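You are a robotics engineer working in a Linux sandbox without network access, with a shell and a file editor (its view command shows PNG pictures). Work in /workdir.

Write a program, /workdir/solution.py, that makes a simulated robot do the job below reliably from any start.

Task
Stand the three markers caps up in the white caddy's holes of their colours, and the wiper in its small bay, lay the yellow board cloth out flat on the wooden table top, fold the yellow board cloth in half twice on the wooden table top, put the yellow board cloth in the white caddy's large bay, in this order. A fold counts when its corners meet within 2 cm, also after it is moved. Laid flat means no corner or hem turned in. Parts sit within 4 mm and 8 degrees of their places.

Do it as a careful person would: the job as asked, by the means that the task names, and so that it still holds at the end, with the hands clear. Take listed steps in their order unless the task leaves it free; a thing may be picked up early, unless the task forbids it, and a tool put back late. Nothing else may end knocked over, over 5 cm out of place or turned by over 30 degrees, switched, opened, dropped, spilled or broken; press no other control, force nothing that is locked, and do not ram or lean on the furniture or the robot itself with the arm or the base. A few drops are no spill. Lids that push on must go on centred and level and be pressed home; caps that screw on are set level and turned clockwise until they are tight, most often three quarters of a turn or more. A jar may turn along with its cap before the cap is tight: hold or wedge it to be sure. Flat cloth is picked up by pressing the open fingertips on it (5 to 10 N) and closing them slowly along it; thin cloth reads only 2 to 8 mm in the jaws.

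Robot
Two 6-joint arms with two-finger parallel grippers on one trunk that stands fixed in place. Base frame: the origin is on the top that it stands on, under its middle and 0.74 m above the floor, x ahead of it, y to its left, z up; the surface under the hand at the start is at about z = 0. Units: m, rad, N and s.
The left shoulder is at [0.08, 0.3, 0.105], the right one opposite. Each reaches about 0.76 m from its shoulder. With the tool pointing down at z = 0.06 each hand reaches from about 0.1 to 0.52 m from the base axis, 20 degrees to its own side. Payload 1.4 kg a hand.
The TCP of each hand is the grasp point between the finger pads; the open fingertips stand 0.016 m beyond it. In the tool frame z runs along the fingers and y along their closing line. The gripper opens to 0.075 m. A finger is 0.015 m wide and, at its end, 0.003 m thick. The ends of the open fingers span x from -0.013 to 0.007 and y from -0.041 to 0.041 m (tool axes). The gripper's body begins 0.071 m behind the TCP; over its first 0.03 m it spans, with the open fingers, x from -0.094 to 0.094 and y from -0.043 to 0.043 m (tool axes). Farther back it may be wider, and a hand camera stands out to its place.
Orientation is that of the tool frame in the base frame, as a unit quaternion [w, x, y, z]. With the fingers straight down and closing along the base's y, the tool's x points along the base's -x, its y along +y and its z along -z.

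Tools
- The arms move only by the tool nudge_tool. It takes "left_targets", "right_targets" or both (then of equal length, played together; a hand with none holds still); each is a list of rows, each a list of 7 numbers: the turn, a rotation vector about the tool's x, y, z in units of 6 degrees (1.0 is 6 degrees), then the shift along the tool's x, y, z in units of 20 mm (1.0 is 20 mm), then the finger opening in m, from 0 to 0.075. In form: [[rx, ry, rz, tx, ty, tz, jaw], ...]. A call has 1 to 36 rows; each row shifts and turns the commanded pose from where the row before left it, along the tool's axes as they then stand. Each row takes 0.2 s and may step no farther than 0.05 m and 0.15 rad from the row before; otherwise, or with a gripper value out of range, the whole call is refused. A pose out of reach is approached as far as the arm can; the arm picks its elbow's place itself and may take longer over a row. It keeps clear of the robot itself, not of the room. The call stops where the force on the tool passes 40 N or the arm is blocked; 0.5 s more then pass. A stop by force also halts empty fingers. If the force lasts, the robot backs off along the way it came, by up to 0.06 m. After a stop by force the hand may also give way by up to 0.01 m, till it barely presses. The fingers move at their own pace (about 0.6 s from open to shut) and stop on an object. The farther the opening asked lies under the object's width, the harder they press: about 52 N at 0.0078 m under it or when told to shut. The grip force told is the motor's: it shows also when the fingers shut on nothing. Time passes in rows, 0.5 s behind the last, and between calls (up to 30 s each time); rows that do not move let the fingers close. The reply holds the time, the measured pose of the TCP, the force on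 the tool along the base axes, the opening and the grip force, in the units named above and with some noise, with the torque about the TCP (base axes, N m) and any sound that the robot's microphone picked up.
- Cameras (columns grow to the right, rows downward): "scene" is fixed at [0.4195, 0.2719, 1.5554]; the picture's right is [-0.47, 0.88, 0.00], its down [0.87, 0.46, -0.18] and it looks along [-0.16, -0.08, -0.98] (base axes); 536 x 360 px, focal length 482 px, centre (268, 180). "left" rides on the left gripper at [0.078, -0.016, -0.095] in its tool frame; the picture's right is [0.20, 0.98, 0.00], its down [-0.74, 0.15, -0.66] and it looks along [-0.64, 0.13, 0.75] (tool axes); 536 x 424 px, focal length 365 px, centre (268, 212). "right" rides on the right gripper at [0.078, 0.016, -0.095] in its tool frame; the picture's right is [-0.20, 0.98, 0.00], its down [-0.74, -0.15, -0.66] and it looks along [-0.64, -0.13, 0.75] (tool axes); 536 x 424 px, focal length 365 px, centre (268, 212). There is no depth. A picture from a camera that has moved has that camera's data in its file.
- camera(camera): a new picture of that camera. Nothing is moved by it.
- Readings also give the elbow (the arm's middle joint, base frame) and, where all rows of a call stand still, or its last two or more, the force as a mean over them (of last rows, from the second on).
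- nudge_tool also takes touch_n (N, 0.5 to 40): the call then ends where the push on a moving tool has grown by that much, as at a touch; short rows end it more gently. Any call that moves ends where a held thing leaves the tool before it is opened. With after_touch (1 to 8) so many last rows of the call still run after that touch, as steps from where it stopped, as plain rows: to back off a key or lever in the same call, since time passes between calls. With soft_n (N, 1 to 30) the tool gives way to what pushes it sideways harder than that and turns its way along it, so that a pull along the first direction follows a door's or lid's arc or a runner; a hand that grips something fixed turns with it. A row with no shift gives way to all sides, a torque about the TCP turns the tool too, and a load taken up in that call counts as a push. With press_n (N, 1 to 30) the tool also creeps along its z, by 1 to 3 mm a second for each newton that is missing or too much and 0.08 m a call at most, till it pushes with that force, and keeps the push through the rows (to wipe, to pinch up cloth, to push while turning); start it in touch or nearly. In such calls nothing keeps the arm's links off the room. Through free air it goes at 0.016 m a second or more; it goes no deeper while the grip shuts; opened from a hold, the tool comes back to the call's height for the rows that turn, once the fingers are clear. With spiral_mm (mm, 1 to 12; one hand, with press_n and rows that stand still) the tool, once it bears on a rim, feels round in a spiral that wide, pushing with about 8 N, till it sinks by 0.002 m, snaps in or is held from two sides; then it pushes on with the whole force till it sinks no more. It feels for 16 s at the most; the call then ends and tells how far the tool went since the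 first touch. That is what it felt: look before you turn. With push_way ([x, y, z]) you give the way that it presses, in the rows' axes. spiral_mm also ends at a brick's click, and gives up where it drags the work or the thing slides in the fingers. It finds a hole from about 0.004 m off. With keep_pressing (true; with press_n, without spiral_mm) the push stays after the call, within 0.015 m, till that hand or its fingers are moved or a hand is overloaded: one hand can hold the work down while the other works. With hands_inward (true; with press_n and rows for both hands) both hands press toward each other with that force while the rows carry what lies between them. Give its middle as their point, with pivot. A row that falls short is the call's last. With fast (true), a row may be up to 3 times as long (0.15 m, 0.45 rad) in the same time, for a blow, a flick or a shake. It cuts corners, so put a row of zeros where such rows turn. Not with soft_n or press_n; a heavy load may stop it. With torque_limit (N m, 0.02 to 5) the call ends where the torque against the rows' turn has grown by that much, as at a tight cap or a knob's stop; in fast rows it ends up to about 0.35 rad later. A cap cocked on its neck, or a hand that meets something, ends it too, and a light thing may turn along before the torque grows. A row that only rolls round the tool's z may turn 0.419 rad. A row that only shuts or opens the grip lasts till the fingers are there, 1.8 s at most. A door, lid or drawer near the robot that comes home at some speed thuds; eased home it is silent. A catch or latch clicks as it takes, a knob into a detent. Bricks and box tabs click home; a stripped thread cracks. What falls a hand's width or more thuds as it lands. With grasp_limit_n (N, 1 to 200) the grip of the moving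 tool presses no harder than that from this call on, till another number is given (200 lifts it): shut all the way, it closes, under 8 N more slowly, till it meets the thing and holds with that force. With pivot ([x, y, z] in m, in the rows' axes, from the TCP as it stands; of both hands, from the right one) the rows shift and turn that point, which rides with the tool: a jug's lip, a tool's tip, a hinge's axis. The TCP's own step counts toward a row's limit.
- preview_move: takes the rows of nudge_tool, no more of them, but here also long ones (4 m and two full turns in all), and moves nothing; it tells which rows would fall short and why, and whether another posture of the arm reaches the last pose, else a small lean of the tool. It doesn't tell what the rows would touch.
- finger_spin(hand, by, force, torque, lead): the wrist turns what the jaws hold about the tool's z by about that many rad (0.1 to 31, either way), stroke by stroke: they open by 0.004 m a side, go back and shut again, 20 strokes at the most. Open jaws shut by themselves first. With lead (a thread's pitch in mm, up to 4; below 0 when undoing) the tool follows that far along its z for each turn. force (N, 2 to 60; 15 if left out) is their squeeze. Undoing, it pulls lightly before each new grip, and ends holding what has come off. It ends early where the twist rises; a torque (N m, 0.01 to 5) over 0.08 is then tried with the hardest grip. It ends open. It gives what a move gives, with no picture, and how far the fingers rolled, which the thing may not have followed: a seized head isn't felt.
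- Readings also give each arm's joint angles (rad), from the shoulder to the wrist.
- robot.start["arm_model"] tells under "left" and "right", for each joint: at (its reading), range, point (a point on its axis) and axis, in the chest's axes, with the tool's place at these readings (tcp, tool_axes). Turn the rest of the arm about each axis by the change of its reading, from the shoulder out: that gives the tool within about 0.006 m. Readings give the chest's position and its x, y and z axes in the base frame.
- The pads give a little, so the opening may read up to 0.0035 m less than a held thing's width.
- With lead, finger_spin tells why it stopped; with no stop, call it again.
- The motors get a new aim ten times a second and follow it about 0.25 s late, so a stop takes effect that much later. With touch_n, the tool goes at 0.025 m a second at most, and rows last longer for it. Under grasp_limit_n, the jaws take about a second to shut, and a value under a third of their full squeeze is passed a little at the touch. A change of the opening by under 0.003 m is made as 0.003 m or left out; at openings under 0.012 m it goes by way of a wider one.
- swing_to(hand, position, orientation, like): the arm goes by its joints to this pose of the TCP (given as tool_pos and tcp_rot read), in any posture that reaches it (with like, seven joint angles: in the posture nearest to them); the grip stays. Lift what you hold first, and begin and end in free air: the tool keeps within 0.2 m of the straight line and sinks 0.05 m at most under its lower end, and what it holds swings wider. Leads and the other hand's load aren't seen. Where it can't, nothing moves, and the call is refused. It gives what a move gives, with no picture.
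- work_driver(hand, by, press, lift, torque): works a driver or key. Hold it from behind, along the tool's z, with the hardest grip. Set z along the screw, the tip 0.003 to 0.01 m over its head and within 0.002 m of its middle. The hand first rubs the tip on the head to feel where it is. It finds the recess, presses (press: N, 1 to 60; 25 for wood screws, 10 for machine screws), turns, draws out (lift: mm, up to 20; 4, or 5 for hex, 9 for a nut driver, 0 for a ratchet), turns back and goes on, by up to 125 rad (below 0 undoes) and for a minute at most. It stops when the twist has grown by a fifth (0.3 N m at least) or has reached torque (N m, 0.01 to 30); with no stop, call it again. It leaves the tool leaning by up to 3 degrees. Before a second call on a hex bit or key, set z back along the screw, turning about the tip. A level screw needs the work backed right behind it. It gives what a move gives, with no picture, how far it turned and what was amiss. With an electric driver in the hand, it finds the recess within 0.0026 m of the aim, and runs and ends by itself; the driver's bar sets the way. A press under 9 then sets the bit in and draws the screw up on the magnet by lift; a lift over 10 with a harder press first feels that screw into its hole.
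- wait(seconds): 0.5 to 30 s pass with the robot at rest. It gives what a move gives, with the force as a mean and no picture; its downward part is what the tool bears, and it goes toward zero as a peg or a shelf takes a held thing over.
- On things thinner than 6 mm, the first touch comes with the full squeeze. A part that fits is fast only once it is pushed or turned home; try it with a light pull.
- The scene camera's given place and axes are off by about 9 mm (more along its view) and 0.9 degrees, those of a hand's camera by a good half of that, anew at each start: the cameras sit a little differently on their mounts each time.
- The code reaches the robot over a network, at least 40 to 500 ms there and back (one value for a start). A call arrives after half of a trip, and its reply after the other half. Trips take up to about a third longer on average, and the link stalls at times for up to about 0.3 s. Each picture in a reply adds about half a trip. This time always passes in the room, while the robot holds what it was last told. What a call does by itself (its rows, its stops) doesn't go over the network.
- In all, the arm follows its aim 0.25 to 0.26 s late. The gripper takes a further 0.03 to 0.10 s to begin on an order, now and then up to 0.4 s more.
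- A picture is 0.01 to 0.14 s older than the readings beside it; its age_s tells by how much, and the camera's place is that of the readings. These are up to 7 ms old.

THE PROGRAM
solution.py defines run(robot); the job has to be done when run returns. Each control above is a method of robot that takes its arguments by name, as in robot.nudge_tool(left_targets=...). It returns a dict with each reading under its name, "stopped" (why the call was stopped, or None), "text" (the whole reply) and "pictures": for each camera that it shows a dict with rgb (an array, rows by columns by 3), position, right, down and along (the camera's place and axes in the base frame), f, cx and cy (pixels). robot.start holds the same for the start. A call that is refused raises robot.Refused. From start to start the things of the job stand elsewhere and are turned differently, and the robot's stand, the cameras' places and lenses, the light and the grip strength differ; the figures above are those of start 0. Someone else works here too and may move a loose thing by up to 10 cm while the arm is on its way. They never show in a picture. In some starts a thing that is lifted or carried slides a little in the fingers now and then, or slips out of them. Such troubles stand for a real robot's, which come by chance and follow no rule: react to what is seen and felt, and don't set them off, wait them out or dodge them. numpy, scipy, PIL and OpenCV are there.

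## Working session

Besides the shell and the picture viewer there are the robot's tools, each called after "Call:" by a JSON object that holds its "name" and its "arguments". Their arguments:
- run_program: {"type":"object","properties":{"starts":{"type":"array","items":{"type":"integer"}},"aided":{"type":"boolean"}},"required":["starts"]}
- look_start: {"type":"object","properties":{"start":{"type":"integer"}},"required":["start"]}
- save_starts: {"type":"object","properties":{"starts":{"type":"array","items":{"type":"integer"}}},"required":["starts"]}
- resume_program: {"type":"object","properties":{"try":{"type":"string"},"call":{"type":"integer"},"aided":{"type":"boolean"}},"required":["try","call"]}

Start 0 reads:
clock: 0.0
left_tool_pos: [0.3981, 0.2967, 0.1145]
left_tcp_rot: [-0.005, 0.0, 1.0, -0.002]
left_wrist_force: [-1.0, 0.0, 0.1]
left_torque: [0.02, 0.01, 0.02]
left_width: 0.075
left_grasp_force: 0.0
left_joint angles: [0.007, 0.44, 0.0, 1.33, 1.382, 1.567, 0.007]
left_elbow: [0.1928, 0.299, 0.3441]
right_tool_pos: [0.3979, -0.2964, 0.1214]
right_tcp_rot: [-0.01, -0.001, 1.0, 0.003]
right_wrist_force: [0.3, 0.3, -0.6]
right_torque: [0.02, -0.02, 0.0]
right_width: 0.075
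right_grasp_force: 0.0
right_joint angles: [0.007, 0.452, 0.0, 1.288, 1.422, 1.566, 0.005]
right_elbow: [0.1951, -0.299, 0.3431]
chest position: [-0.0, 0.0, 0.1051]
chest axes: [[1.0, 0.0, 0.0], [0.0, 1.0, 0.0], [0.0, 0.0, 1.0]]
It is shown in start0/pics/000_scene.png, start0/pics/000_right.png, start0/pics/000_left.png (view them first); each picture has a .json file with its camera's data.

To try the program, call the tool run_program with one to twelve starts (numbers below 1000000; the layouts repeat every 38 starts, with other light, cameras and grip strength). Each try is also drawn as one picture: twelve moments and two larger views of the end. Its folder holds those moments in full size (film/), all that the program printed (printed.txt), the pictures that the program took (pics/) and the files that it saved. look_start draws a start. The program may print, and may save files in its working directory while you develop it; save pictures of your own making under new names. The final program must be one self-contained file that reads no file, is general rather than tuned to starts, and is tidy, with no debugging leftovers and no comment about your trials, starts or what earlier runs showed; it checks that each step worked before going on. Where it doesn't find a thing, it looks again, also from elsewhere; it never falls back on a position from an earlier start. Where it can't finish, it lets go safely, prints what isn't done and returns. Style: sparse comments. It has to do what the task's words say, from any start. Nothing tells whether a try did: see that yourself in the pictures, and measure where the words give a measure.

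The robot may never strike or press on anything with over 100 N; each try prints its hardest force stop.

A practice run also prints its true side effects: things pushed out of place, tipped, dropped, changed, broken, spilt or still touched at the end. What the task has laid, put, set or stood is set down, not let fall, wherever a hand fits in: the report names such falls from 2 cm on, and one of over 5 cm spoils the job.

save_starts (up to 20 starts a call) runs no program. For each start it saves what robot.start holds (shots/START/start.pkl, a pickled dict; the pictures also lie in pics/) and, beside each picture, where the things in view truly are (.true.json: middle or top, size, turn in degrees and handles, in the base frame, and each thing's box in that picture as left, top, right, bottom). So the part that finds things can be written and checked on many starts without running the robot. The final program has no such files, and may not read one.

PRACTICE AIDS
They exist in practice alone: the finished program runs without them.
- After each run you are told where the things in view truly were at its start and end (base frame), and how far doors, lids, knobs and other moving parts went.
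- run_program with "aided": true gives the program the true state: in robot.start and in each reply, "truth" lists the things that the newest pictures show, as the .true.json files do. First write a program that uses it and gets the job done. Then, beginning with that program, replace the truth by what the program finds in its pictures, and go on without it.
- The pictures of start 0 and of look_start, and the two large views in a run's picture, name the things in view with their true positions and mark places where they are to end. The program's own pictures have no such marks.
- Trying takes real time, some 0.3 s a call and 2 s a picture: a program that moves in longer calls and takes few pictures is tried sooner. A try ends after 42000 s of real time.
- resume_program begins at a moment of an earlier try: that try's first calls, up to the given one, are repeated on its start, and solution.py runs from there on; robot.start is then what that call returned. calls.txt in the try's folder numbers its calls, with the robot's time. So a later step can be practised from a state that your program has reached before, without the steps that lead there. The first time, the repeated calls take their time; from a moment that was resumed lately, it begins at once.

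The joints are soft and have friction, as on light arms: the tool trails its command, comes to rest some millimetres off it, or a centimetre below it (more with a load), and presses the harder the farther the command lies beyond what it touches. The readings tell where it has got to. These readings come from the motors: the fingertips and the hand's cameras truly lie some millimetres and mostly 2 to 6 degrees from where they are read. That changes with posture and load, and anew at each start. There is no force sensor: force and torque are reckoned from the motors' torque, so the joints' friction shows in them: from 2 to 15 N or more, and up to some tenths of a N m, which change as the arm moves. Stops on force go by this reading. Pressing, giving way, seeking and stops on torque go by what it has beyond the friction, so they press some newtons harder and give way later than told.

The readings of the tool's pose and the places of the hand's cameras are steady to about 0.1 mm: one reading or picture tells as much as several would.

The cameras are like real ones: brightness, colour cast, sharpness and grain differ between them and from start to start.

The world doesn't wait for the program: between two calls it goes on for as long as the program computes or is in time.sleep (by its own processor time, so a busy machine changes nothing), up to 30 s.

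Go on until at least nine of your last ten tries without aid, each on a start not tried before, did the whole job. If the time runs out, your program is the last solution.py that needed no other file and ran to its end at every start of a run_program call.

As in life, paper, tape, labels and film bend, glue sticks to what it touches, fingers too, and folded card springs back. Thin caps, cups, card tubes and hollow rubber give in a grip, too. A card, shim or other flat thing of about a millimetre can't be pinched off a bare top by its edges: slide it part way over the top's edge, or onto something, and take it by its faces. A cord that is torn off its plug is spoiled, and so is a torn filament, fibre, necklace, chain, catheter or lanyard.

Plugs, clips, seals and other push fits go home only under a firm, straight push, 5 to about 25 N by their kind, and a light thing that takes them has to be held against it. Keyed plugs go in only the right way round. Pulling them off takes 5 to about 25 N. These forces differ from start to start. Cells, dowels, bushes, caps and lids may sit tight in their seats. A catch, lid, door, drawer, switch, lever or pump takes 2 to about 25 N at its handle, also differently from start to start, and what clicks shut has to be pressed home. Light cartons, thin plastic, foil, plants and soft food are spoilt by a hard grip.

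```bash
cd /workdir; ls -laR . | head -50; cat start0/pics/*.json; nproc; free -g; python3 -c "import sys, numpy, scipy, cv2, PIL; print(sys.version, numpy.__version__, scipy.__version__, cv2.__version__, PIL.__version__)"
```

```text
.:
total 16
drwxr-xr-x  4 agent agent 4096 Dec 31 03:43 .
drwxr-xr-x 22 root  root  4096 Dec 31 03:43 ..
drwxr-xr-x  2 agent agent 4096 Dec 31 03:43 pics
drwxr-xr-x  3 agent agent 4096 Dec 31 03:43 start0

./pics:
total 8
drwxr-xr-x 2 agent agent 4096 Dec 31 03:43 .
drwxr-xr-x 4 agent agent 4096 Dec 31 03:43 ..

./start0:
total 12
drwxr-xr-x 3 agent agent 4096 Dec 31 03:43 .
drwxr-xr-x 4 agent agent 4096 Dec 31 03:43 ..
drwxr-xr-x 2 agent agent 4096 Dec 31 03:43 pics

./start0/pics:
total 908
drwxr-xr-x 2 agent agent   4096 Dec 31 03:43 .
drwxr-xr-x 3 agent agent   4096 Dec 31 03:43 ..
-rw-r--r-- 1 agent agent    198 Jan  1  1970 000_left.json
-rw-r--r-- 1 agent agent 278591 Jan  1  1970 000_left.png
-rw-r--r-- 1 agent agent    194 Jan  1  1970 000_right.json
-rw-r--r-- 1 agent agent 294537 Jan  1  1970 000_right.png
-rw-r--r-- 1 agent agent    198 Jan  1  1970 000_scene.json
-rw-r--r-- 1 agent agent 331066 Jan  1  1970 000_scene.png
{"position": [0.3218, 0.2805, 0.2097], "right": [-0.2045, 0.9788, -0.0011], "down": [0.746, 0.1566, 0.6474], "along": [0.6338, 0.1315, -0.7622], "f": 365.1, "cx": 268.0, "cy": 212.0, "age_s": 0.087}{"position": [0.3231, -0.281, 0.2174], "right": [0.2, 0.9798, 0.0015], "down": [0.7527, -0.1547, 0.64], "along": [0.6273, -0.1269, -0.7684], "f": 365.1, "cx": 268.0, "cy": 212.0, "age_s": 0.081}{"position": [0.4195, 0.2719, 1.5554], "right": [-0.4672, 0.8841, 0.0], "down": [0.8695, 0.4595, -0.1813], "along": [-0.1603, -0.0847, -0.9834], "f": 482.4, "cx": 268.0, "cy": 180.0, "age_s": 0.097}2
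               total        used        free      shared  buff/cache   available
Mem:               3           0           3           0           0           3
Swap:              0           0           0
3.13.15 (main, Aug  5 2026, 12:25:43) [GCC 15.3.0] 2.3.5 1.16.1 4.12.0 12.3.0
```

View /workdir/start0/pics/000_scene.png

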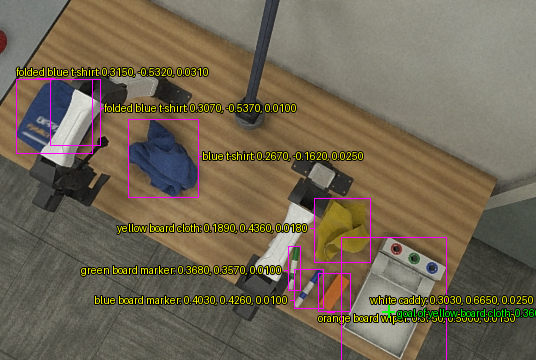

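View /workdir/start0/pics/000_right.png

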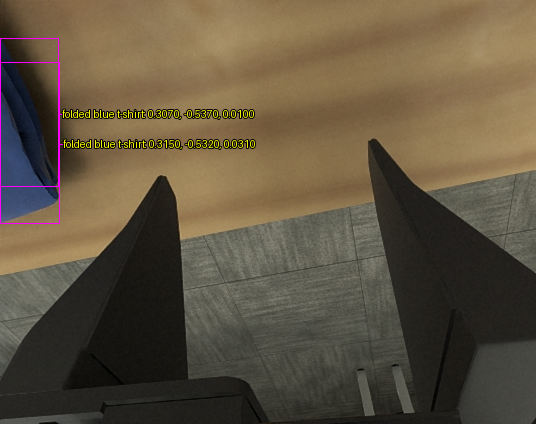

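View /workdir/start0/pics/000_left.png

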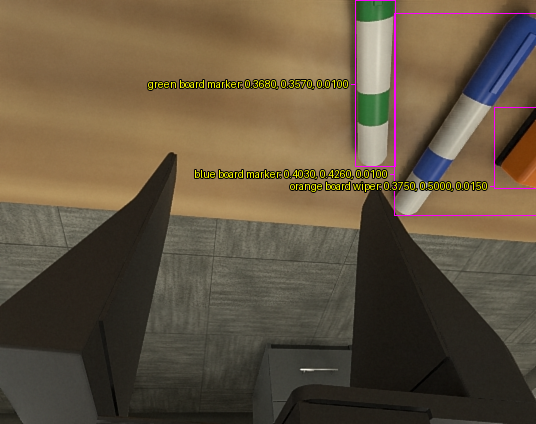

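Call:
{"name": "save_starts", "arguments": {"starts": [0,1,2,3,4,5,6,7,8,9,10,11,12,13,14,15,16,17,18,19]}}

```text
shots/0: start.pkl, pics/000_scene.true.json, pics/000_right.true.json, pics/000_left.true.json
shots/1: start.pkl, pics/000_scene.true.json, pics/000_right.true.json, pics/000_left.true.json
shots/2: start.pkl, pics/000_scene.true.json, pics/000_right.true.json, pics/000_left.true.json
shots/3: start.pkl, pics/000_scene.true.json, pics/000_right.true.json, pics/000_left.true.json
shots/4: start.pkl, pics/000_scene.true.json, pics/000_right.true.json, pics/000_left.true.json
shots/5: start.pkl, pics/000_scene.true.json, pics/000_right.true.json, pics/000_left.true.json
shots/6: start.pkl, pics/000_scene.true.json, pics/000_right.true.json, pics/000_left.true.json
shots/7: start.pkl, pics/000_scene.true.json, pics/000_right.true.json, pics/000_left.true.json
shots/8: start.pkl, pics/000_scene.true.json, pics/000_right.true.json, pics/000_left.true.json
shots/9: start.pkl, pics/000_scene.true.json, pics/000_right.true.json, pics/000_left.true.json
shots/10: start.pkl, pics/000_scene.true.json, pics/000_right.true.json, pics/000_left.true.json
shots/11: start.pkl, pics/000_scene.true.json, pics/000_right.true.json, pics/000_left.true.json
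shots/12: start.pkl, pics/000_scene.true.json, pics/000_right.true.json, pics/000_left.true.json
shots/13: start.pkl, pics/000_scene.true.json, pics/000_right.true.json, pics/000_left.true.json
shots/14: start.pkl, pics/000_scene.true.json, pics/000_right.true.json, pics/000_left.true.json
shots/15: start.pkl, pics/000_scene.true.json, pics/000_right.true.json, pics/000_left.true.json
shots/16: start.pkl, pics/000_scene.true.json, pics/000_right.true.json, pics/000_left.true.json
shots/17: start.pkl, pics/000_scene.true.json, pics/000_right.true.json, pics/000_left.true.json
shots/18: start.pkl, pics/000_scene.true.json, pics/000_right.true.json, pics/000_left.true.json
shots/19: start.pkl, pics/000_scene.true.json, pics/000_right.true.json, pics/000_left.true.json
```

Call:
{"name": "save_starts", "arguments": {"starts": [20,21,22,23,24,25,26,27,28,29,30,31,32,33,34,35,36,37,38,39]}}

```text
shots/20: start.pkl, pics/000_scene.true.json, pics/000_right.true.json, pics/000_left.true.json
shots/21: start.pkl, pics/000_scene.true.json, pics/000_right.true.json, pics/000_left.true.json
shots/22: start.pkl, pics/000_scene.true.json, pics/000_right.true.json, pics/000_left.true.json
shots/23: start.pkl, pics/000_scene.true.json, pics/000_right.true.json, pics/000_left.true.json
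shots/24: start.pkl, pics/000_scene.true.json, pics/000_right.true.json, pics/000_left.true.json
shots/25: start.pkl, pics/000_scene.true.json, pics/000_right.true.json, pics/000_left.true.json
shots/26: start.pkl, pics/000_scene.true.json, pics/000_right.true.json, pics/000_left.true.json
shots/27: start.pkl, pics/000_scene.true.json, pics/000_right.true.json, pics/000_left.true.json
shots/28: start.pkl, pics/000_scene.true.json, pics/000_right.true.json, pics/000_left.true.json
shots/29: start.pkl, pics/000_scene.true.json, pics/000_right.true.json, pics/000_left.true.json
shots/30: start.pkl, pics/000_scene.true.json, pics/000_right.true.json, pics/000_left.true.json
shots/31: start.pkl, pics/000_scene.true.json, pics/000_right.true.json, pics/000_left.true.json
shots/32: start.pkl, pics/000_scene.true.json, pics/000_right.true.json, pics/000_left.true.json
shots/33: start.pkl, pics/000_scene.true.json, pics/000_right.true.json, pics/000_left.true.json
shots/34: start.pkl, pics/000_scene.true.json, pics/000_right.true.json, pics/000_left.true.json
shots/35: start.pkl, pics/000_scene.true.json, pics/000_right.true.json, pics/000_left.true.json
shots/36: start.pkl, pics/000_scene.true.json, pics/000_right.true.json, pics/000_left.true.json
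shots/37: start.pkl, pics/000_scene.true.json, pics/000_right.true.json, pics/000_left.true.json
shots/38: start.pkl, pics/000_scene.true.json, pics/000_right.true.json, pics/000_left.true.json
shots/39: start.pkl, pics/000_scene.true.json, pics/000_right.true.json, pics/000_left.true.json
```

```bash
cd /workdir; ls -R shots/0; cat shots/0/pics/000_scene.true.json; echo; cat shots/0/pics/000_left.true.json; python3 -c "
import pickle
d=pickle.load(open('shots/0/start.pkl','rb'))
for k,v in d.items():
    if k=='pictures':
        for c,p in v.items(): print(c,{a:(b if a!='rgb' else b.shape) for a,b in p.items()})
    else: print(k,repr(v))
"
```

```text
shots/0:
pics
start.pkl

shots/0/pics:
000_left.json
000_left.png
000_left.true.json
000_right.json
000_right.png
000_right.true.json
000_scene.json
000_scene.png
000_scene.true.json
{"time_s": 0.0, "things": [{"name": "green board marker", "centre": [0.368, 0.357, 0.01], "size": [0.021, 0.02, 0.134], "yaw": 111.0, "tilt": 90, "foot_top_z": [-0.002, 0.023], "box": [288, 246, 300, 290]}, {"name": "blue board marker", "centre": [0.403, 0.426, 0.01], "size": [0.021, 0.02, 0.134], "yaw": 84.0, "tilt": 90, "foot_top_z": [-0.002, 0.023], "box": [294, 269, 323, 308]}, {"name": "orange board wiper", "centre": [0.375, 0.5, 0.015], "size": [0.112, 0.042, 0.029], "yaw": 173.0, "tilt": 0, "foot_top_z": [0.0, 0.029], "box": [318, 273, 350, 311]}, {"name": "yellow board cloth", "centre": [0.189, 0.436, 0.018], "corners": [[0.305, 0.396, 0.011], [0.214, 0.521, 0.015], [0.083, 0.466, 0.002], [0.118, 0.358, 0.002]], "top_z": 0.054, "own_corners": [[0.189, 0.353, 0.001], [0.083, 0.466, 0.002], [0.147, 0.486, 0.019], [0.291, 0.414, 0.001]], "lies_open": 0.29, "box": [314, 198, 370, 262]}, {"name": "wooden table top", "top": [0.151, 0.035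, 0.0], "size": [1.53, 0.678], "yaw": 90.0}, {"name": "white caddy's large bay", "top": [0.36, 0.665, 0.005], "size": [0.186, 0.186], "yaw": 90.0}, {"name": "blue t-shirt", "centre": [0.267, -0.162, 0.025], "corners": [[0.357, -0.082, 0.012], [0.256, -0.051, 0.016], [0.162, -0.268, 0.004], [0.29, -0.286, 0.017]], "top_z": 0.084, "own_corners": [[0.353, -0.161, 0.002], [0.269, -0.129, 0.014], [0.29, -0.261, 0.001], [0.283, -0.088, 0.001]], "lies_open": 0.19, "neck": [0.201, -0.249, 0.003], "box": [128, 119, 198, 197]}, {"name": "folded blue t-shirt", "centre": [0.315, -0.532, 0.031], "size": [0.215, 0.244, 0.021], "yaw": 91.0, "tilt": 0, "foot_top_z": [0.021, 0.041], "box": [16, 79, 92, 153]}, {"name": "folded blue t-shirt", "centre": [0.307, -0.537, 0.01], "size": [0.215, 0.244, 0.021], "yaw": 89.0, "tilt": 0, "foot_top_z": [-0.002, 0.022], "box": [50, 79, 100, 145]}, {"name": "white caddy", "centre": [0.303, 0.665, 0.025], "size": [0.194, 0.307, 0.05], "yaw": 90.0, "tilt": 0, "foot_top_z": [0.0, 0.05], "box": [341, 237, 446, 360]}]}
{"time_s": 0.0, "things": [{"name": "green board marker", "centre": [0.368, 0.357, 0.01], "size": [0.021, 0.02, 0.134], "yaw": 111.0, "tilt": 90, "foot_top_z": [-0.002, 0.023], "box": [355, 0, 395, 166]}, {"name": "blue board marker", "centre": [0.403, 0.426, 0.01], "size": [0.021, 0.02, 0.134], "yaw": 84.0, "tilt": 90, "foot_top_z": [-0.002, 0.023], "box": [394, 13, 536, 215]}, {"name": "orange board wiper", "centre": [0.375, 0.5, 0.015], "size": [0.112, 0.042, 0.029], "yaw": 173.0, "tilt": 0, "foot_top_z": [0.0, 0.029], "box": [494, 107, 536, 188]}, {"name": "yellow board cloth", "centre": [0.189, 0.436, 0.018], "corners": [[0.305, 0.396, 0.011], [0.214, 0.521, 0.015], [0.083, 0.466, 0.002], [0.118, 0.358, 0.002]], "top_z": 0.054, "own_corners":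 [[0.189, 0.353, 0.001], [0.083, 0.466, 0.002], [0.147, 0.486, 0.019], [0.291, 0.414, 0.001]], "lies_open": 0.29}, {"name": "wooden table top", "top": [0.151, 0.035, 0.0], "size": [1.53, 0.678], "yaw": 90.0}, {"name": "white caddy's large bay", "top": [0.36, 0.665, 0.005], "size": [0.186, 0.186], "yaw": 90.0}, {"name": "blue t-shirt", "centre": [0.267, -0.162, 0.025], "corners": [[0.357, -0.082, 0.012], [0.256, -0.051, 0.016], [0.162, -0.268, 0.004], [0.29, -0.286, 0.017]], "top_z": 0.084, "own_corners": [[0.353, -0.161, 0.002], [0.269, -0.129, 0.014], [0.29, -0.261, 0.001], [0.283, -0.088, 0.001]], "lies_open": 0.19, "neck": [0.201, -0.249, 0.003]}, {"name": "folded blue t-shirt", "centre": [0.315, -0.532, 0.031], "size": [0.215, 0.244, 0.021], "yaw": 91.0, "tilt": 0, "foot_top_z": [0.021, 0.041]}, {"name": "folded blue t-shirt", "centre": [0.307, -0.537, 0.01], "size": [0.215, 0.244, 0.021], "yaw": 89.0, "tilt": 0, "foot_top_z": [-0.002, 0.022]}, {"name": "white caddy", "centre": [0.303, 0.665, 0.025], "size": [0.194, 0.307, 0.05], "yaw": 90.0, "tilt": 0, "foot_top_z": [0.0, 0.05]}]}stopped None
text 'clock: 0.0\nleft_tool_pos: [0.3981, 0.2967, 0.1145]\nleft_tcp_rot: [-0.005, 0.0, 1.0, -0.002]\nleft_wrist_force: [-1.0, 0.0, 0.1]\nleft_torque: [0.02, 0.01, 0.02]\nleft_width: 0.075\nleft_grasp_force: 0.0\nleft_joint angles: [0.007, 0.44, 0.0, 1.33, 1.382, 1.567, 0.007]\nleft_elbow: [0.1928, 0.299, 0.3441]\nright_tool_pos: [0.3979, -0.2964, 0.1214]\nright_tcp_rot: [-0.01, -0.001, 1.0, 0.003]\nright_wrist_force: [0.3, 0.3, -0.6]\nright_torque: [0.02, -0.02, 0.0]\nright_width: 0.075\nright_grasp_force: 0.0\nright_joint angles: [0.007, 0.452, 0.0, 1.288, 1.422, 1.566, 0.005]\nright_elbow: [0.1951, -0.299, 0.3431]\nchest position: [-0.0, 0.0, 0.1051]\nchest axes: [[1.0, 0.0,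 0.0], [0.0, 1.0, 0.0], [0.0, 0.0, 1.0]]'
clock 0.0
left_tool_pos [0.3981, 0.2967, 0.1145]
left_tcp_rot [-0.005, 0.0, 1.0, -0.002]
left_wrist_force [-1.0, 0.0, 0.1]
left_torque [0.02, 0.01, 0.02]
left_width 0.075
left_grasp_force 0.0
left_joint angles [0.007, 0.44, 0.0, 1.33, 1.382, 1.567, 0.007]
left_elbow [0.1928, 0.299, 0.3441]
right_tool_pos [0.3979, -0.2964, 0.1214]
right_tcp_rot [-0.01, -0.001, 1.0, 0.003]
right_wrist_force [0.3, 0.3, -0.6]
right_torque [0.02, -0.02, 0.0]
right_width 0.075
right_grasp_force 0.0
right_joint angles [0.007, 0.452, 0.0, 1.288, 1.422, 1.566, 0.005]
right_elbow [0.1951, -0.299, 0.3431]
chest position [-0.0, 0.0, 0.1051]
chest axes [[1.0, 0.0, 0.0], [0.0, 1.0, 0.0], [0.0, 0.0, 1.0]]
scene {'position': array([0.4195, 0.2719, 1.5554]), 'right': array([-0.4672,  0.8841,  0.    ]), 'down': array([ 0.8695,  0.4595, -0.1813]), 'along': array([-0.1603, -0.0847, -0.9834]), 'f': 482.4, 'cx': 268.0, 'cy': 180.0, 'age_s': 0.097, 'rgb': (360, 536, 3)}
right {'position': array([ 0.3231, -0.281 ,  0.2174]), 'right': array([0.2   , 0.9798, 0.0015]), 'down': array([ 0.7527, -0.1547,  0.64  ]), 'along': array([ 0.6273, -0.1269, -0.7684]), 'f': 365.1, 'cx': 268.0, 'cy': 212.0, 'age_s': 0.081, 'rgb': (424, 536, 3)}
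left {'position': array([0.3218, 0.2805, 0.2097]), 'right': array([-0.2045,  0.9788, -0.0011]), 'down': array([0.746 , 0.1566, 0.6474]), 'along': array([ 0.6338,  0.1315, -0.7622]), 'f': 365.1, 'cx': 268.0, 'cy': 212.0, 'age_s': 0.087, 'rgb': (424, 536, 3)}
arm_model {'left': {'at': [0.00698, 0.44035, 0.0, 1.32959, 1.38213, 1.56731, 0.00716], 'range': [[-2.58309, 3.01942], [-1.53589, 2.05949], [0.0, 0.0], [0.03491, 3.05433], [-1.53589, 1.53589], [0.03491, 3.10669], [-2.05949, 2.05949]], 'point': [[0.06, 0.3, -0.0409], [0.08, 0.2998, 0.0], [0.08, 0.2998, 0.0], [0.1925, 0.2991, 0.2388], [0.4446, 0.2973, 0.2492], [0.4833, 0.2971, 0.1748], [0.4434, 0.2972, 0.1399]], 'axis': [[0.0, 0.0, -1.0], [0.0069, 1.0, 0.0], [0.0, 0.0, 0.0], [0.0069, 1.0, 0.0], [0.0069, 1.0, 0.0], [0.9999, -0.0069, -0.0105], [0.0105, 0.0034, 0.9999]], 'slides': [False, False, False, False, False, False, False], 'tcp': [0.398, 0.2968, 0.0094], 'tool_axes': [[-0.9999, -0.0003, 0.0105], [-0.0003, 1.0, -0.0034], [-0.0105, -0.0034, -0.9999]]}, 'right': {'at': [0.00733, 0.45187, 0.0, 1.28735, 1.42227, 1.56486, 0.00524], 'range': [[-2.58309, 3.01942], [-1.53589, 2.05949], [0.0, 0.0], [0.03491, 3.05433], [-1.53589, 1.53589], [0.03491, 3.10669], [-2.05949, 2.05949]], 'point': [[0.06, -0.3, -0.0409], [0.08, -0.2998, 0.0], [0.08, -0.2998, 0.0], [0.1953, -0.299, 0.2375], [0.4468, -0.2971, 0.2556], [0.4849, -0.2969, 0.1809], [0.4447, -0.2969, 0.1464]], 'axis': [[0.0, 0.0, 1.0], [-0.0074, 1.0, 0.0], [0.0, 0.0, 0.0], [-0.0074, 1.0, 0.0], [-0.0074, 1.0, 0.0], [-0.9998, -0.0074, 0.0199], [-0.0199, 0.0058, -0.9998]], 'slides': [False, False, False, False, False, False, False], 'tcp': [0.3981, -0.2963, 0.0163], 'tool_axes': [[-0.9998, -0.0021, 0.0199], [-0.002, 1.0, 0.0058], [-0.0199, 0.0058, -0.9998]]}}
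```

```bash
cd /workdir; mkdir -p dev view; cat > dev/mont.py <<'E'
import pickle,sys,numpy as np
from PIL import Image, ImageDraw
for g in range(0,40,12):
    W=Image.new('RGB',(536*3,360*4))
    for i in range(12):
        s=g+i
        if s>=40: break
        d=pickle.load(open(f'shots/{s}/start.pkl','rb'))
        im=Image.fromarray(d['pictures']['scene']['rgb']); ImageDraw.Draw(im).text((3,3),str(s),fill=(255,0,0))
        W.paste(im,((i%3)*536,(i//3)*360))
    W.save(f'view/m{g}.png')
E
python3 dev/mont.py
python3 - <<'E'
import json
for s in range(40):
    t=json.load(open(f'/workdir/shots/{s}/pics/000_scene.true.json'))['things']
    print('---',s, json.load(open(f'/workdir/shots/{s}/pics/000_scene.json'))['position'])
    o=[]
    for x in t:
        n=x['name']
        if 'marker' in n: o.append(f"{n[:3]} {x['centre'][:2]} {x['yaw']}")
        elif 'wiper' in n: o.append(f"wip {x['centre'][:2]} {x['yaw']} {x['size']}")
        elif 'board cloth' in n: o.append(f"cloth {x['centre'][:2]} {x['lies_open']}")
        elif n=='white caddy': o.append(f"caddy {x['centre'][:2]} {x['yaw']} {x['size']}")
        elif 'table' in n: o.append(f"table {x['top']} {x['size']} {x['yaw']}")
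        elif 'bay' in n: pass
        else: o.append(f"[{n} {x.get('centre',x.get('top'))[:2]}]")
    print(' | '.join(o))
E
```

```text
--- 0 [0.4195, 0.2719, 1.5554]
gre [0.368, 0.357] 111.0 | blu [0.403, 0.426] 84.0 | wip [0.375, 0.5] 173.0 [0.112, 0.042, 0.029] | cloth [0.189, 0.436] 0.29 | table [0.151, 0.035, 0.0] [1.53, 0.678] 90.0 | [blue t-shirt [0.267, -0.162]] | [folded blue t-shirt [0.315, -0.532]] | [folded blue t-shirt [0.307, -0.537]] | caddy [0.303, 0.665] 90.0 [0.194, 0.307, 0.05]
--- 1 [0.5931, 0.1071, 1.1531]
red [0.383, 0.388] 88.0 | gre [0.388, 0.323] 108.0 | blu [0.411, 0.447] 89.0 | wip [0.356, 0.516] 166.0 [0.112, 0.042, 0.029] | cloth [0.189, 0.436] 0.29 | table [0.151, 0.035, 0.0] [1.53, 0.678] 90.0 | caddy [0.303, 0.665] 90.0 [0.194, 0.307, 0.05] | [blue t-shirt [0.267, -0.162]] | [folded blue t-shirt [0.315, -0.532]] | [folded blue t-shirt [0.307, -0.537]]
--- 2 [0.3136, 0.2862, 1.5605]
red [0.373, 0.25] 82.0 | gre [0.33, 0.354] 105.0 | blu [0.38, 0.418] 88.0 | wip [0.347, 0.489] 177.0 [0.112, 0.042, 0.029] | cloth [0.189, 0.436] 0.29 | table [0.151, 0.035, 0.0] [1.53, 0.678] 90.0 | [blue t-shirt [0.267, -0.162]] | [folded blue t-shirt [0.315, -0.532]] | [folded blue t-shirt [0.307, -0.537]] | caddy [0.303, 0.665] 90.0 [0.194, 0.307, 0.05]
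--- 3 [0.2474, 0.6043, 1.1421]
red [0.311, 0.286] 88.0 | gre [0.401, 0.379] 79.0 | blu [0.386, 0.459] 90.0 | wip [0.406, 0.526] -180.0 [0.112, 0.042, 0.029] | cloth [0.189, 0.436] 0.29 | table [0.151, 0.035, 0.0] [1.53, 0.678] 90.0 | caddy [0.303, 0.665] 90.0 [0.194, 0.307, 0.05] | [blue t-shirt [0.267, -0.162]] | [folded blue t-shirt [0.315, -0.532]] | [folded blue t-shirt [0.307, -0.537]]
--- 4 [0.3236, 0.3225, 1.2061]
red [0.392, 0.389] 90.0 | gre [0.328, 0.244] 131.0 | blu [0.364, 0.343] 95.0 | wip [0.385, 0.527] 177.0 [0.112, 0.042, 0.029] | cloth [0.189, 0.436] 0.29 | table [0.151, 0.035, 0.0] [1.53, 0.678] 90.0 | [blue t-shirt [0.267, -0.162]] | [folded blue t-shirt [0.315, -0.532]] | [folded blue t-shirt [0.307, -0.537]] | caddy [0.303, 0.665] 90.0 [0.194, 0.307, 0.05]
--- 5 [0.2678, 0.3351, 1.2116]
red [0.355, 0.266] 74.0 | gre [0.321, 0.34] 80.0 | blu [0.409, 0.423] 71.0 | wip [0.398, 0.514] 180.0 [0.112, 0.042, 0.029] | cloth [0.189, 0.436] 0.29 | table [0.151, 0.035, 0.0] [1.53, 0.678] 90.0 | [blue t-shirt [0.267, -0.162]] | [folded blue t-shirt [0.315, -0.532]] | [folded blue t-shirt [0.307, -0.537]] | caddy [0.303, 0.665] 90.0 [0.194, 0.307, 0.05]
--- 6 [0.1434, 0.5727, 1.1474]
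red [0.384, 0.384] 95.0 | gre [0.336, 0.247] 107.0 | blu [0.371, 0.32] 105.0 | wip [0.34, 0.507] -178.0 [0.112, 0.042, 0.029] | cloth [0.189, 0.436] 0.29 | table [0.151, 0.035, 0.0] [1.53, 0.678] 90.0 | [blue t-shirt [0.267, -0.162]] | [folded blue t-shirt [0.315, -0.532]] | [folded blue t-shirt [0.307, -0.537]] | caddy [0.303, 0.665] 90.0 [0.194, 0.307, 0.05]
--- 7 [0.3387, 0.2789, 1.2096]
red [0.395, 0.388] 93.0 | gre [0.312, 0.238] 122.0 | blu [0.394, 0.434] 88.0 | wip [0.323, 0.507] 165.0 [0.112, 0.042, 0.029] | cloth [0.189, 0.436] 0.29 | table [0.151, 0.035, 0.0] [1.53, 0.678] 90.0 | [blue t-shirt [0.267, -0.162]] | [folded blue t-shirt [0.315, -0.532]] | [folded blue t-shirt [0.307, -0.537]] | caddy [0.303, 0.665] 90.0 [0.194, 0.307, 0.05]
--- 8 [0.1405, 0.526, 1.1657]
red [0.404, 0.375] 93.0 | gre [0.262, 0.267] 71.0 | blu [0.4, 0.422] 88.0 | wip [0.373, 0.507] -156.0 [0.112, 0.042, 0.029] | cloth [0.189, 0.436] 0.29 | table [0.151, 0.035, 0.0] [1.53, 0.678] 90.0 | [blue t-shirt [0.267, -0.162]] | [folded blue t-shirt [0.315, -0.532]] | [folded blue t-shirt [0.307, -0.537]] | caddy [0.303, 0.665] 90.0 [0.194, 0.307, 0.05]
--- 9 [0.0396, 0.5384, 1.5168]
red [0.414, 0.278] 93.0 | gre [0.372, 0.364] 95.0 | blu [0.268, 0.322] 93.0 | wip [0.402, 0.503] 165.0 [0.112, 0.042, 0.029] | cloth [0.189, 0.436] 0.29 | table [0.151, 0.035, 0.0] [1.53, 0.678] 90.0 | [blue t-shirt [0.267, -0.162]] | [folded blue t-shirt [0.315, -0.532]] | [folded blue t-shirt [0.307, -0.537]] | caddy [0.303, 0.665] 90.0 [0.194, 0.307, 0.05]
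--- 10 [0.5904, 0.1684, 1.1499]
red [0.382, 0.38] 99.0 | gre [0.295, 0.218] 59.0 | blu [0.381, 0.457] 99.0 | wip [0.338, 0.523] 177.0 [0.112, 0.042, 0.029] | cloth [0.189, 0.436] 0.29 | table [0.151, 0.035, 0.0] [1.53, 0.678] 90.0 | caddy [0.303, 0.665] 90.0 [0.194, 0.307, 0.05] | [blue t-shirt [0.267, -0.162]] | [folded blue t-shirt [0.315, -0.532]] | [folded blue t-shirt [0.307, -0.537]]
--- 11 [0.1482, 0.2823, 1.2123]
red [0.397, 0.256] 131.0 | gre [0.404, 0.385] 85.0 | blu [0.383, 0.433] 93.0 | wip [0.331, 0.498] 173.0 [0.112, 0.042, 0.029] | cloth [0.189, 0.436] 0.29 | table [0.151, 0.035, 0.0] [1.53, 0.678] 90.0 | [blue t-shirt [0.267, -0.162]] | [folded blue t-shirt [0.315, -0.532]] | [folded blue t-shirt [0.307, -0.537]] | caddy [0.303, 0.665] 90.0 [0.194, 0.307, 0.05]
--- 12 [0.2882, 0.343, 1.5586]
red [0.391, 0.39] 96.0 | gre [0.306, 0.218] 110.0 | blu [0.383, 0.433] 93.0 | wip [0.39, 0.5] 163.0 [0.112, 0.042, 0.029] | cloth [0.189, 0.436] 0.29 | table [0.151, 0.035, 0.0] [1.53, 0.678] 90.0 | [blue t-shirt [0.267, -0.162]] | [folded blue t-shirt [0.315, -0.532]] | [folded blue t-shirt [0.307, -0.537]] | caddy [0.303, 0.665] 90.0 [0.194, 0.307, 0.05]
--- 13 [0.3931, 0.6206, 1.5012]
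red [0.322, 0.28] 106.0 | gre [0.376, 0.363] 92.0 | blu [0.378, 0.414] 92.0 | wip [0.424, 0.496] -178.0 [0.112, 0.042, 0.029] | cloth [0.189, 0.436] 0.29 | table [0.151, 0.035, 0.0] [1.53, 0.678] 90.0 | [blue t-shirt [0.267, -0.162]] | [folded blue t-shirt [0.315, -0.532]] | [folded blue t-shirt [0.307, -0.537]] | caddy [0.303, 0.665] 90.0 [0.194, 0.307, 0.05]
--- 14 [0.3719, 0.5797, 1.1406]
red [0.292, 0.251] 91.0 | gre [0.29, 0.312] 91.0 | blu [0.398, 0.405] 63.0 | wip [0.39, 0.503] -169.0 [0.112, 0.042, 0.029] | cloth [0.189, 0.436] 0.29 | table [0.151, 0.035, 0.0] [1.53, 0.678] 90.0 | [blue t-shirt [0.267, -0.162]] | [folded blue t-shirt [0.315, -0.532]] | [folded blue t-shirt [0.307, -0.537]] | caddy [0.303, 0.665] 90.0 [0.194, 0.307, 0.05]
--- 15 [0.0971, 0.5704, 1.1427]
red [0.383, 0.383] 93.0 | gre [0.403, 0.268] 54.0 | blu [0.397, 0.432] 87.0 | wip [0.351, 0.501] 178.0 [0.112, 0.042, 0.029] | cloth [0.189, 0.436] 0.29 | table [0.151, 0.035, 0.0] [1.53, 0.678] 90.0 | [blue t-shirt [0.267, -0.162]] | [folded blue t-shirt [0.315, -0.532]] | [folded blue t-shirt [0.307, -0.537]] | caddy [0.303, 0.665] 90.0 [0.194, 0.307, 0.05]
--- 16 [0.1467, 0.7428, 1.4597]
red [0.337, 0.257] 81.0 | gre [0.39, 0.321] 103.0 | blu [0.396, 0.399] 84.0 | wip [0.314, 0.506] 168.0 [0.112, 0.042, 0.029] | cloth [0.189, 0.436] 0.29 | table [0.151, 0.035, 0.0] [1.53, 0.678] 90.0 | [blue t-shirt [0.267, -0.162]] | [folded blue t-shirt [0.315, -0.532]] | [folded blue t-shirt [0.307, -0.537]] | caddy [0.303, 0.665] 90.0 [0.194, 0.307, 0.05]
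--- 17 [0.1849, 0.5051, 1.5387]
red [0.368, 0.292] 93.0 | gre [0.416, 0.364] 91.0 | blu [0.379, 0.43] 102.0 | wip [0.362, 0.52] -167.0 [0.112, 0.042, 0.029] | cloth [0.189, 0.436] 0.29 | table [0.151, 0.035, 0.0] [1.53, 0.678] 90.0 | [blue t-shirt [0.267, -0.162]] | [folded blue t-shirt [0.315, -0.532]] | [folded blue t-shirt [0.307, -0.537]] | caddy [0.303, 0.665] 90.0 [0.194, 0.307, 0.05]
--- 18 [0.005, 0.6374, 1.4831]
red [0.377, 0.376] 96.0 | gre [0.315, 0.269] 54.0 | blu [0.4, 0.427] 100.0 | wip [0.424, 0.5] -178.0 [0.112, 0.042, 0.029] | cloth [0.189, 0.436] 0.29 | table [0.151, 0.035, 0.0] [1.53, 0.678] 90.0 | [blue t-shirt [0.267, -0.162]] | [folded blue t-shirt [0.315, -0.532]] | [folded blue t-shirt [0.307, -0.537]] | caddy [0.303, 0.665] 90.0 [0.194, 0.307, 0.05]
--- 19 [0.4102, 0.2437, 1.5556]
red [0.304, 0.266] 106.0 | gre [0.312, 0.339] 107.0 | blu [0.394, 0.409] 105.0 | wip [0.357, 0.506] 161.0 [0.112, 0.042, 0.029] | cloth [0.189, 0.436] 0.29 | table [0.151, 0.035, 0.0] [1.53, 0.678] 90.0 | [blue t-shirt [0.267, -0.162]] | [folded blue t-shirt [0.315, -0.532]] | [folded blue t-shirt [0.307, -0.537]] | caddy [0.303, 0.665] 90.0 [0.194, 0.307, 0.05]
--- 20 [0.1857, 0.0739, 1.2083]
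red [0.38, 0.385] 86.0 | gre [0.379, 0.256] 103.0 | blu [0.41, 0.448] 85.0 | wip [0.359, 0.511] -179.0 [0.112, 0.042, 0.029] | cloth [0.189, 0.436] 0.29 | table [0.151, 0.035, 0.0] [1.53, 0.678] 90.0 | caddy [0.303, 0.665] 90.0 [0.194, 0.307, 0.05] | [blue t-shirt [0.267, -0.162]] | [folded blue t-shirt [0.315, -0.532]] | [folded blue t-shirt [0.307, -0.537]]
--- 21 [0.5308, 0.171, 1.5356]
red [0.402, 0.384] 89.0 | gre [0.363, 0.246] 86.0 | blu [0.304, 0.321] 107.0 | wip [0.367, 0.522] 172.0 [0.112, 0.042, 0.029] | cloth [0.189, 0.436] 0.29 | table [0.151, 0.035, 0.0] [1.53, 0.678] 90.0 | [blue t-shirt [0.267, -0.162]] | [folded blue t-shirt [0.315, -0.532]] | [folded blue t-shirt [0.307, -0.537]] | caddy [0.303, 0.665] 90.0 [0.194, 0.307, 0.05]
--- 22 [0.5402, 0.2791, 1.5304]
red [0.36, 0.376] 94.0 | gre [0.258, 0.295] 130.0 | blu [0.389, 0.441] 76.0 | wip [0.349, 0.519] 174.0 [0.112, 0.042, 0.029] | cloth [0.189, 0.436] 0.29 | table [0.151, 0.035, 0.0] [1.53, 0.678] 90.0 | [blue t-shirt [0.267, -0.162]] | [folded blue t-shirt [0.315, -0.532]] | [folded blue t-shirt [0.307, -0.537]] | caddy [0.303, 0.665] 90.0 [0.194, 0.307, 0.05]
--- 23 [0.2965, 0.3697, 1.2057]
red [0.379, 0.379] 90.0 | gre [0.273, 0.309] 90.0 | blu [0.405, 0.439] 97.0 | wip [0.407, 0.508] -179.0 [0.112, 0.042, 0.029] | cloth [0.189, 0.436] 0.29 | table [0.151, 0.035, 0.0] [1.53, 0.678] 90.0 | [blue t-shirt [0.267, -0.162]] | [folded blue t-shirt [0.315, -0.532]] | [folded blue t-shirt [0.307, -0.537]] | caddy [0.303, 0.665] 90.0 [0.194, 0.307, 0.05]
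--- 24 [0.4948, 0.2051, 1.1873]
red [0.326, 0.249] 92.0 | gre [0.412, 0.3] 91.0 | blu [0.399, 0.405] 109.0 | wip [0.391, 0.494] 174.0 [0.112, 0.042, 0.029] | cloth [0.189, 0.436] 0.29 | table [0.151, 0.035, 0.0] [1.53, 0.678] 90.0 | [blue t-shirt [0.267, -0.162]] | [folded blue t-shirt [0.315, -0.532]] | [folded blue t-shirt [0.307, -0.537]] | caddy [0.303, 0.665] 90.0 [0.194, 0.307, 0.05]
--- 25 [-0.0515, 0.2299, 1.5363]
red [0.386, 0.388] 93.0 | gre [0.389, 0.216] 81.0 | blu [0.266, 0.306] 120.0 | wip [0.362, 0.518] -174.0 [0.112, 0.042, 0.029] | cloth [0.189, 0.436] 0.29 | table [0.151, 0.035, 0.0] [1.53, 0.678] 90.0 | [blue t-shirt [0.267, -0.162]] | [folded blue t-shirt [0.315, -0.532]] | [folded blue t-shirt [0.307, -0.537]] | caddy [0.303, 0.665] 90.0 [0.194, 0.307, 0.05]
--- 26 [0.1087, 0.5507, 1.1548]
red [0.408, 0.269] 113.0 | gre [0.352, 0.357] 85.0 | blu [0.408, 0.423] 103.0 | wip [0.373, 0.502] -176.0 [0.112, 0.042, 0.029] | cloth [0.189, 0.436] 0.29 | table [0.151, 0.035, 0.0] [1.53, 0.678] 90.0 | [blue t-shirt [0.267, -0.162]] | [folded blue t-shirt [0.315, -0.532]] | [folded blue t-shirt [0.307, -0.537]] | caddy [0.303, 0.665] 90.0 [0.194, 0.307, 0.05]
--- 27 [0.409, 0.2754, 1.5518]
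red [0.386, 0.375] 91.0 | gre [0.344, 0.248] 113.0 | blu [0.384, 0.425] 98.0 | wip [0.344, 0.503] -155.0 [0.112, 0.042, 0.029] | cloth [0.189, 0.436] 0.29 | table [0.151, 0.035, 0.0] [1.53, 0.678] 90.0 | [blue t-shirt [0.267, -0.162]] | [folded blue t-shirt [0.315, -0.532]] | [folded blue t-shirt [0.307, -0.537]] | caddy [0.303, 0.665] 90.0 [0.194, 0.307, 0.05]
--- 28 [0.2636, 0.5257, 1.5347]
red [0.39, 0.39] 97.0 | gre [0.293, 0.292] 89.0 | blu [0.382, 0.44] 89.0 | wip [0.42, 0.512] 166.0 [0.112, 0.042, 0.029] | cloth [0.189, 0.436] 0.29 | table [0.151, 0.035, 0.0] [1.53, 0.678] 90.0 | caddy [0.303, 0.665] 90.0 [0.194, 0.307, 0.05] | [blue t-shirt [0.267, -0.162]] | [folded blue t-shirt [0.315, -0.532]] | [folded blue t-shirt [0.307, -0.537]]
--- 29 [0.3221, 0.3152, 1.2122]
red [0.402, 0.377] 89.0 | gre [0.288, 0.24] 92.0 | blu [0.38, 0.432] 93.0 | wip [0.422, 0.496] 164.0 [0.112, 0.042, 0.029] | cloth [0.189, 0.436] 0.29 | table [0.151, 0.035, 0.0] [1.53, 0.678] 90.0 | [blue t-shirt [0.267, -0.162]] | [folded blue t-shirt [0.315, -0.532]] | [folded blue t-shirt [0.307, -0.537]] | caddy [0.303, 0.665] 90.0 [0.194, 0.307, 0.05]
--- 30 [0.3341, 0.2802, 1.2125]
red [0.405, 0.385] 86.0 | gre [0.374, 0.261] 97.0 | blu [0.396, 0.436] 91.0 | wip [0.418, 0.504] -172.0 [0.112, 0.042, 0.029] | cloth [0.189, 0.436] 0.29 | table [0.151, 0.035, 0.0] [1.53, 0.678] 90.0 | [blue t-shirt [0.267, -0.162]] | [folded blue t-shirt [0.315, -0.532]] | [folded blue t-shirt [0.307, -0.537]] | caddy [0.303, 0.665] 90.0 [0.194, 0.307, 0.05]
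--- 31 [0.065, 0.5812, 1.1337]
red [0.383, 0.383] 93.0 | gre [0.272, 0.309] 82.0 | blu [0.383, 0.433] 93.0 | wip [0.39, 0.499] 164.0 [0.112, 0.042, 0.029] | cloth [0.189, 0.436] 0.29 | table [0.151, 0.035, 0.0] [1.53, 0.678] 90.0 | [blue t-shirt [0.267, -0.162]] | [folded blue t-shirt [0.315, -0.532]] | [folded blue t-shirt [0.307, -0.537]] | caddy [0.303, 0.665] 90.0 [0.194, 0.307, 0.05]
--- 32 [0.32, 0.5018, 1.5355]
red [0.402, 0.378] 94.0 | gre [0.385, 0.295] 122.0 | blu [0.387, 0.448] 93.0 | wip [0.333, 0.518] -168.0 [0.112, 0.042, 0.029] | cloth [0.189, 0.436] 0.29 | table [0.151, 0.035, 0.0] [1.53, 0.678] 90.0 | caddy [0.303, 0.665] 90.0 [0.194, 0.307, 0.05] | [blue t-shirt [0.267, -0.162]] | [folded blue t-shirt [0.315, -0.532]] | [folded blue t-shirt [0.307, -0.537]]
--- 33 [0.5827, 0.2088, 1.5281]
red [0.413, 0.382] 93.0 | gre [0.276, 0.275] 113.0 | blu [0.383, 0.433] 93.0 | wip [0.406, 0.498] 161.0 [0.112, 0.042, 0.029] | cloth [0.189, 0.436] 0.29 | table [0.151, 0.035, 0.0] [1.53, 0.678] 90.0 | [blue t-shirt [0.267, -0.162]] | [folded blue t-shirt [0.315, -0.532]] | [folded blue t-shirt [0.307, -0.537]] | caddy [0.303, 0.665] 90.0 [0.194, 0.307, 0.05]
--- 34 [0.176, 0.6556, 1.4962]
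red [0.36, 0.276] 79.0 | gre [0.377, 0.372] 78.0 | blu [0.41, 0.437] 94.0 | wip [0.394, 0.516] -171.0 [0.112, 0.042, 0.029] | cloth [0.189, 0.436] 0.29 | table [0.151, 0.035, 0.0] [1.53, 0.678] 90.0 | [blue t-shirt [0.267, -0.162]] | [folded blue t-shirt [0.315, -0.532]] | [folded blue t-shirt [0.307, -0.537]] | caddy [0.303, 0.665] 90.0 [0.194, 0.307, 0.05]
--- 35 [0.28, 0.4715, 1.1817]
red [0.378, 0.392] 90.0 | gre [0.293, 0.279] 85.0 | blu [0.28, 0.336] 86.0 | wip [0.335, 0.504] 178.0 [0.112, 0.042, 0.029] | cloth [0.189, 0.436] 0.29 | table [0.151, 0.035, 0.0] [1.53, 0.678] 90.0 | [blue t-shirt [0.267, -0.162]] | [folded blue t-shirt [0.315, -0.532]] | [folded blue t-shirt [0.307, -0.537]] | caddy [0.303, 0.665] 90.0 [0.194, 0.307, 0.05]
--- 36 [0.3109, 0.5298, 1.5261]
red [0.378, 0.388] 93.0 | gre [0.357, 0.267] 130.0 | blu [0.381, 0.442] 101.0 | wip [0.39, 0.51] -171.0 [0.112, 0.042, 0.029] | cloth [0.189, 0.436] 0.29 | table [0.151, 0.035, 0.0] [1.53, 0.678] 90.0 | caddy [0.303, 0.665] 90.0 [0.194, 0.307, 0.05] | [blue t-shirt [0.267, -0.162]] | [folded blue t-shirt [0.315, -0.532]] | [folded blue t-shirt [0.307, -0.537]]
--- 37 [0.2317, 0.5524, 1.5283]
red [0.412, 0.387] 87.0 | gre [0.342, 0.31] 66.0 | blu [0.383, 0.433] 93.0 | wip [0.352, 0.502] -164.0 [0.112, 0.042, 0.029] | cloth [0.189, 0.436] 0.29 | table [0.151, 0.035, 0.0] [1.53, 0.678] 90.0 | [blue t-shirt [0.267, -0.162]] | [folded blue t-shirt [0.315, -0.532]] | [folded blue t-shirt [0.307, -0.537]] | caddy [0.303, 0.665] 90.0 [0.194, 0.307, 0.05]
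--- 38 [0.1609, 0.5364, 1.1642]
red [0.282, 0.277] 80.0 | gre [0.368, 0.357] 111.0 | blu [0.403, 0.426] 84.0 | wip [0.375, 0.5] 173.0 [0.112, 0.042, 0.029] | cloth [0.189, 0.436] 0.29 | table [0.151, 0.035, 0.0] [1.53, 0.678] 90.0 | [blue t-shirt [0.267, -0.162]] | [folded blue t-shirt [0.315, -0.532]] | [folded blue t-shirt [0.307, -0.537]] | caddy [0.303, 0.665] 90.0 [0.194, 0.307, 0.05]
--- 39 [0.2745, 0.5144, 1.1752]
red [0.383, 0.388] 88.0 | gre [0.388, 0.323] 108.0 | blu [0.411, 0.447] 89.0 | wip [0.356, 0.516] 166.0 [0.112, 0.042, 0.029] | cloth [0.189, 0.436] 0.29 | table [0.151, 0.035, 0.0] [1.53, 0.678] 90.0 | caddy [0.303, 0.665] 90.0 [0.194, 0.307, 0.05] | [blue t-shirt [0.267, -0.162]] | [folded blue t-shirt [0.315, -0.532]] | [folded blue t-shirt [0.307, -0.537]]
```

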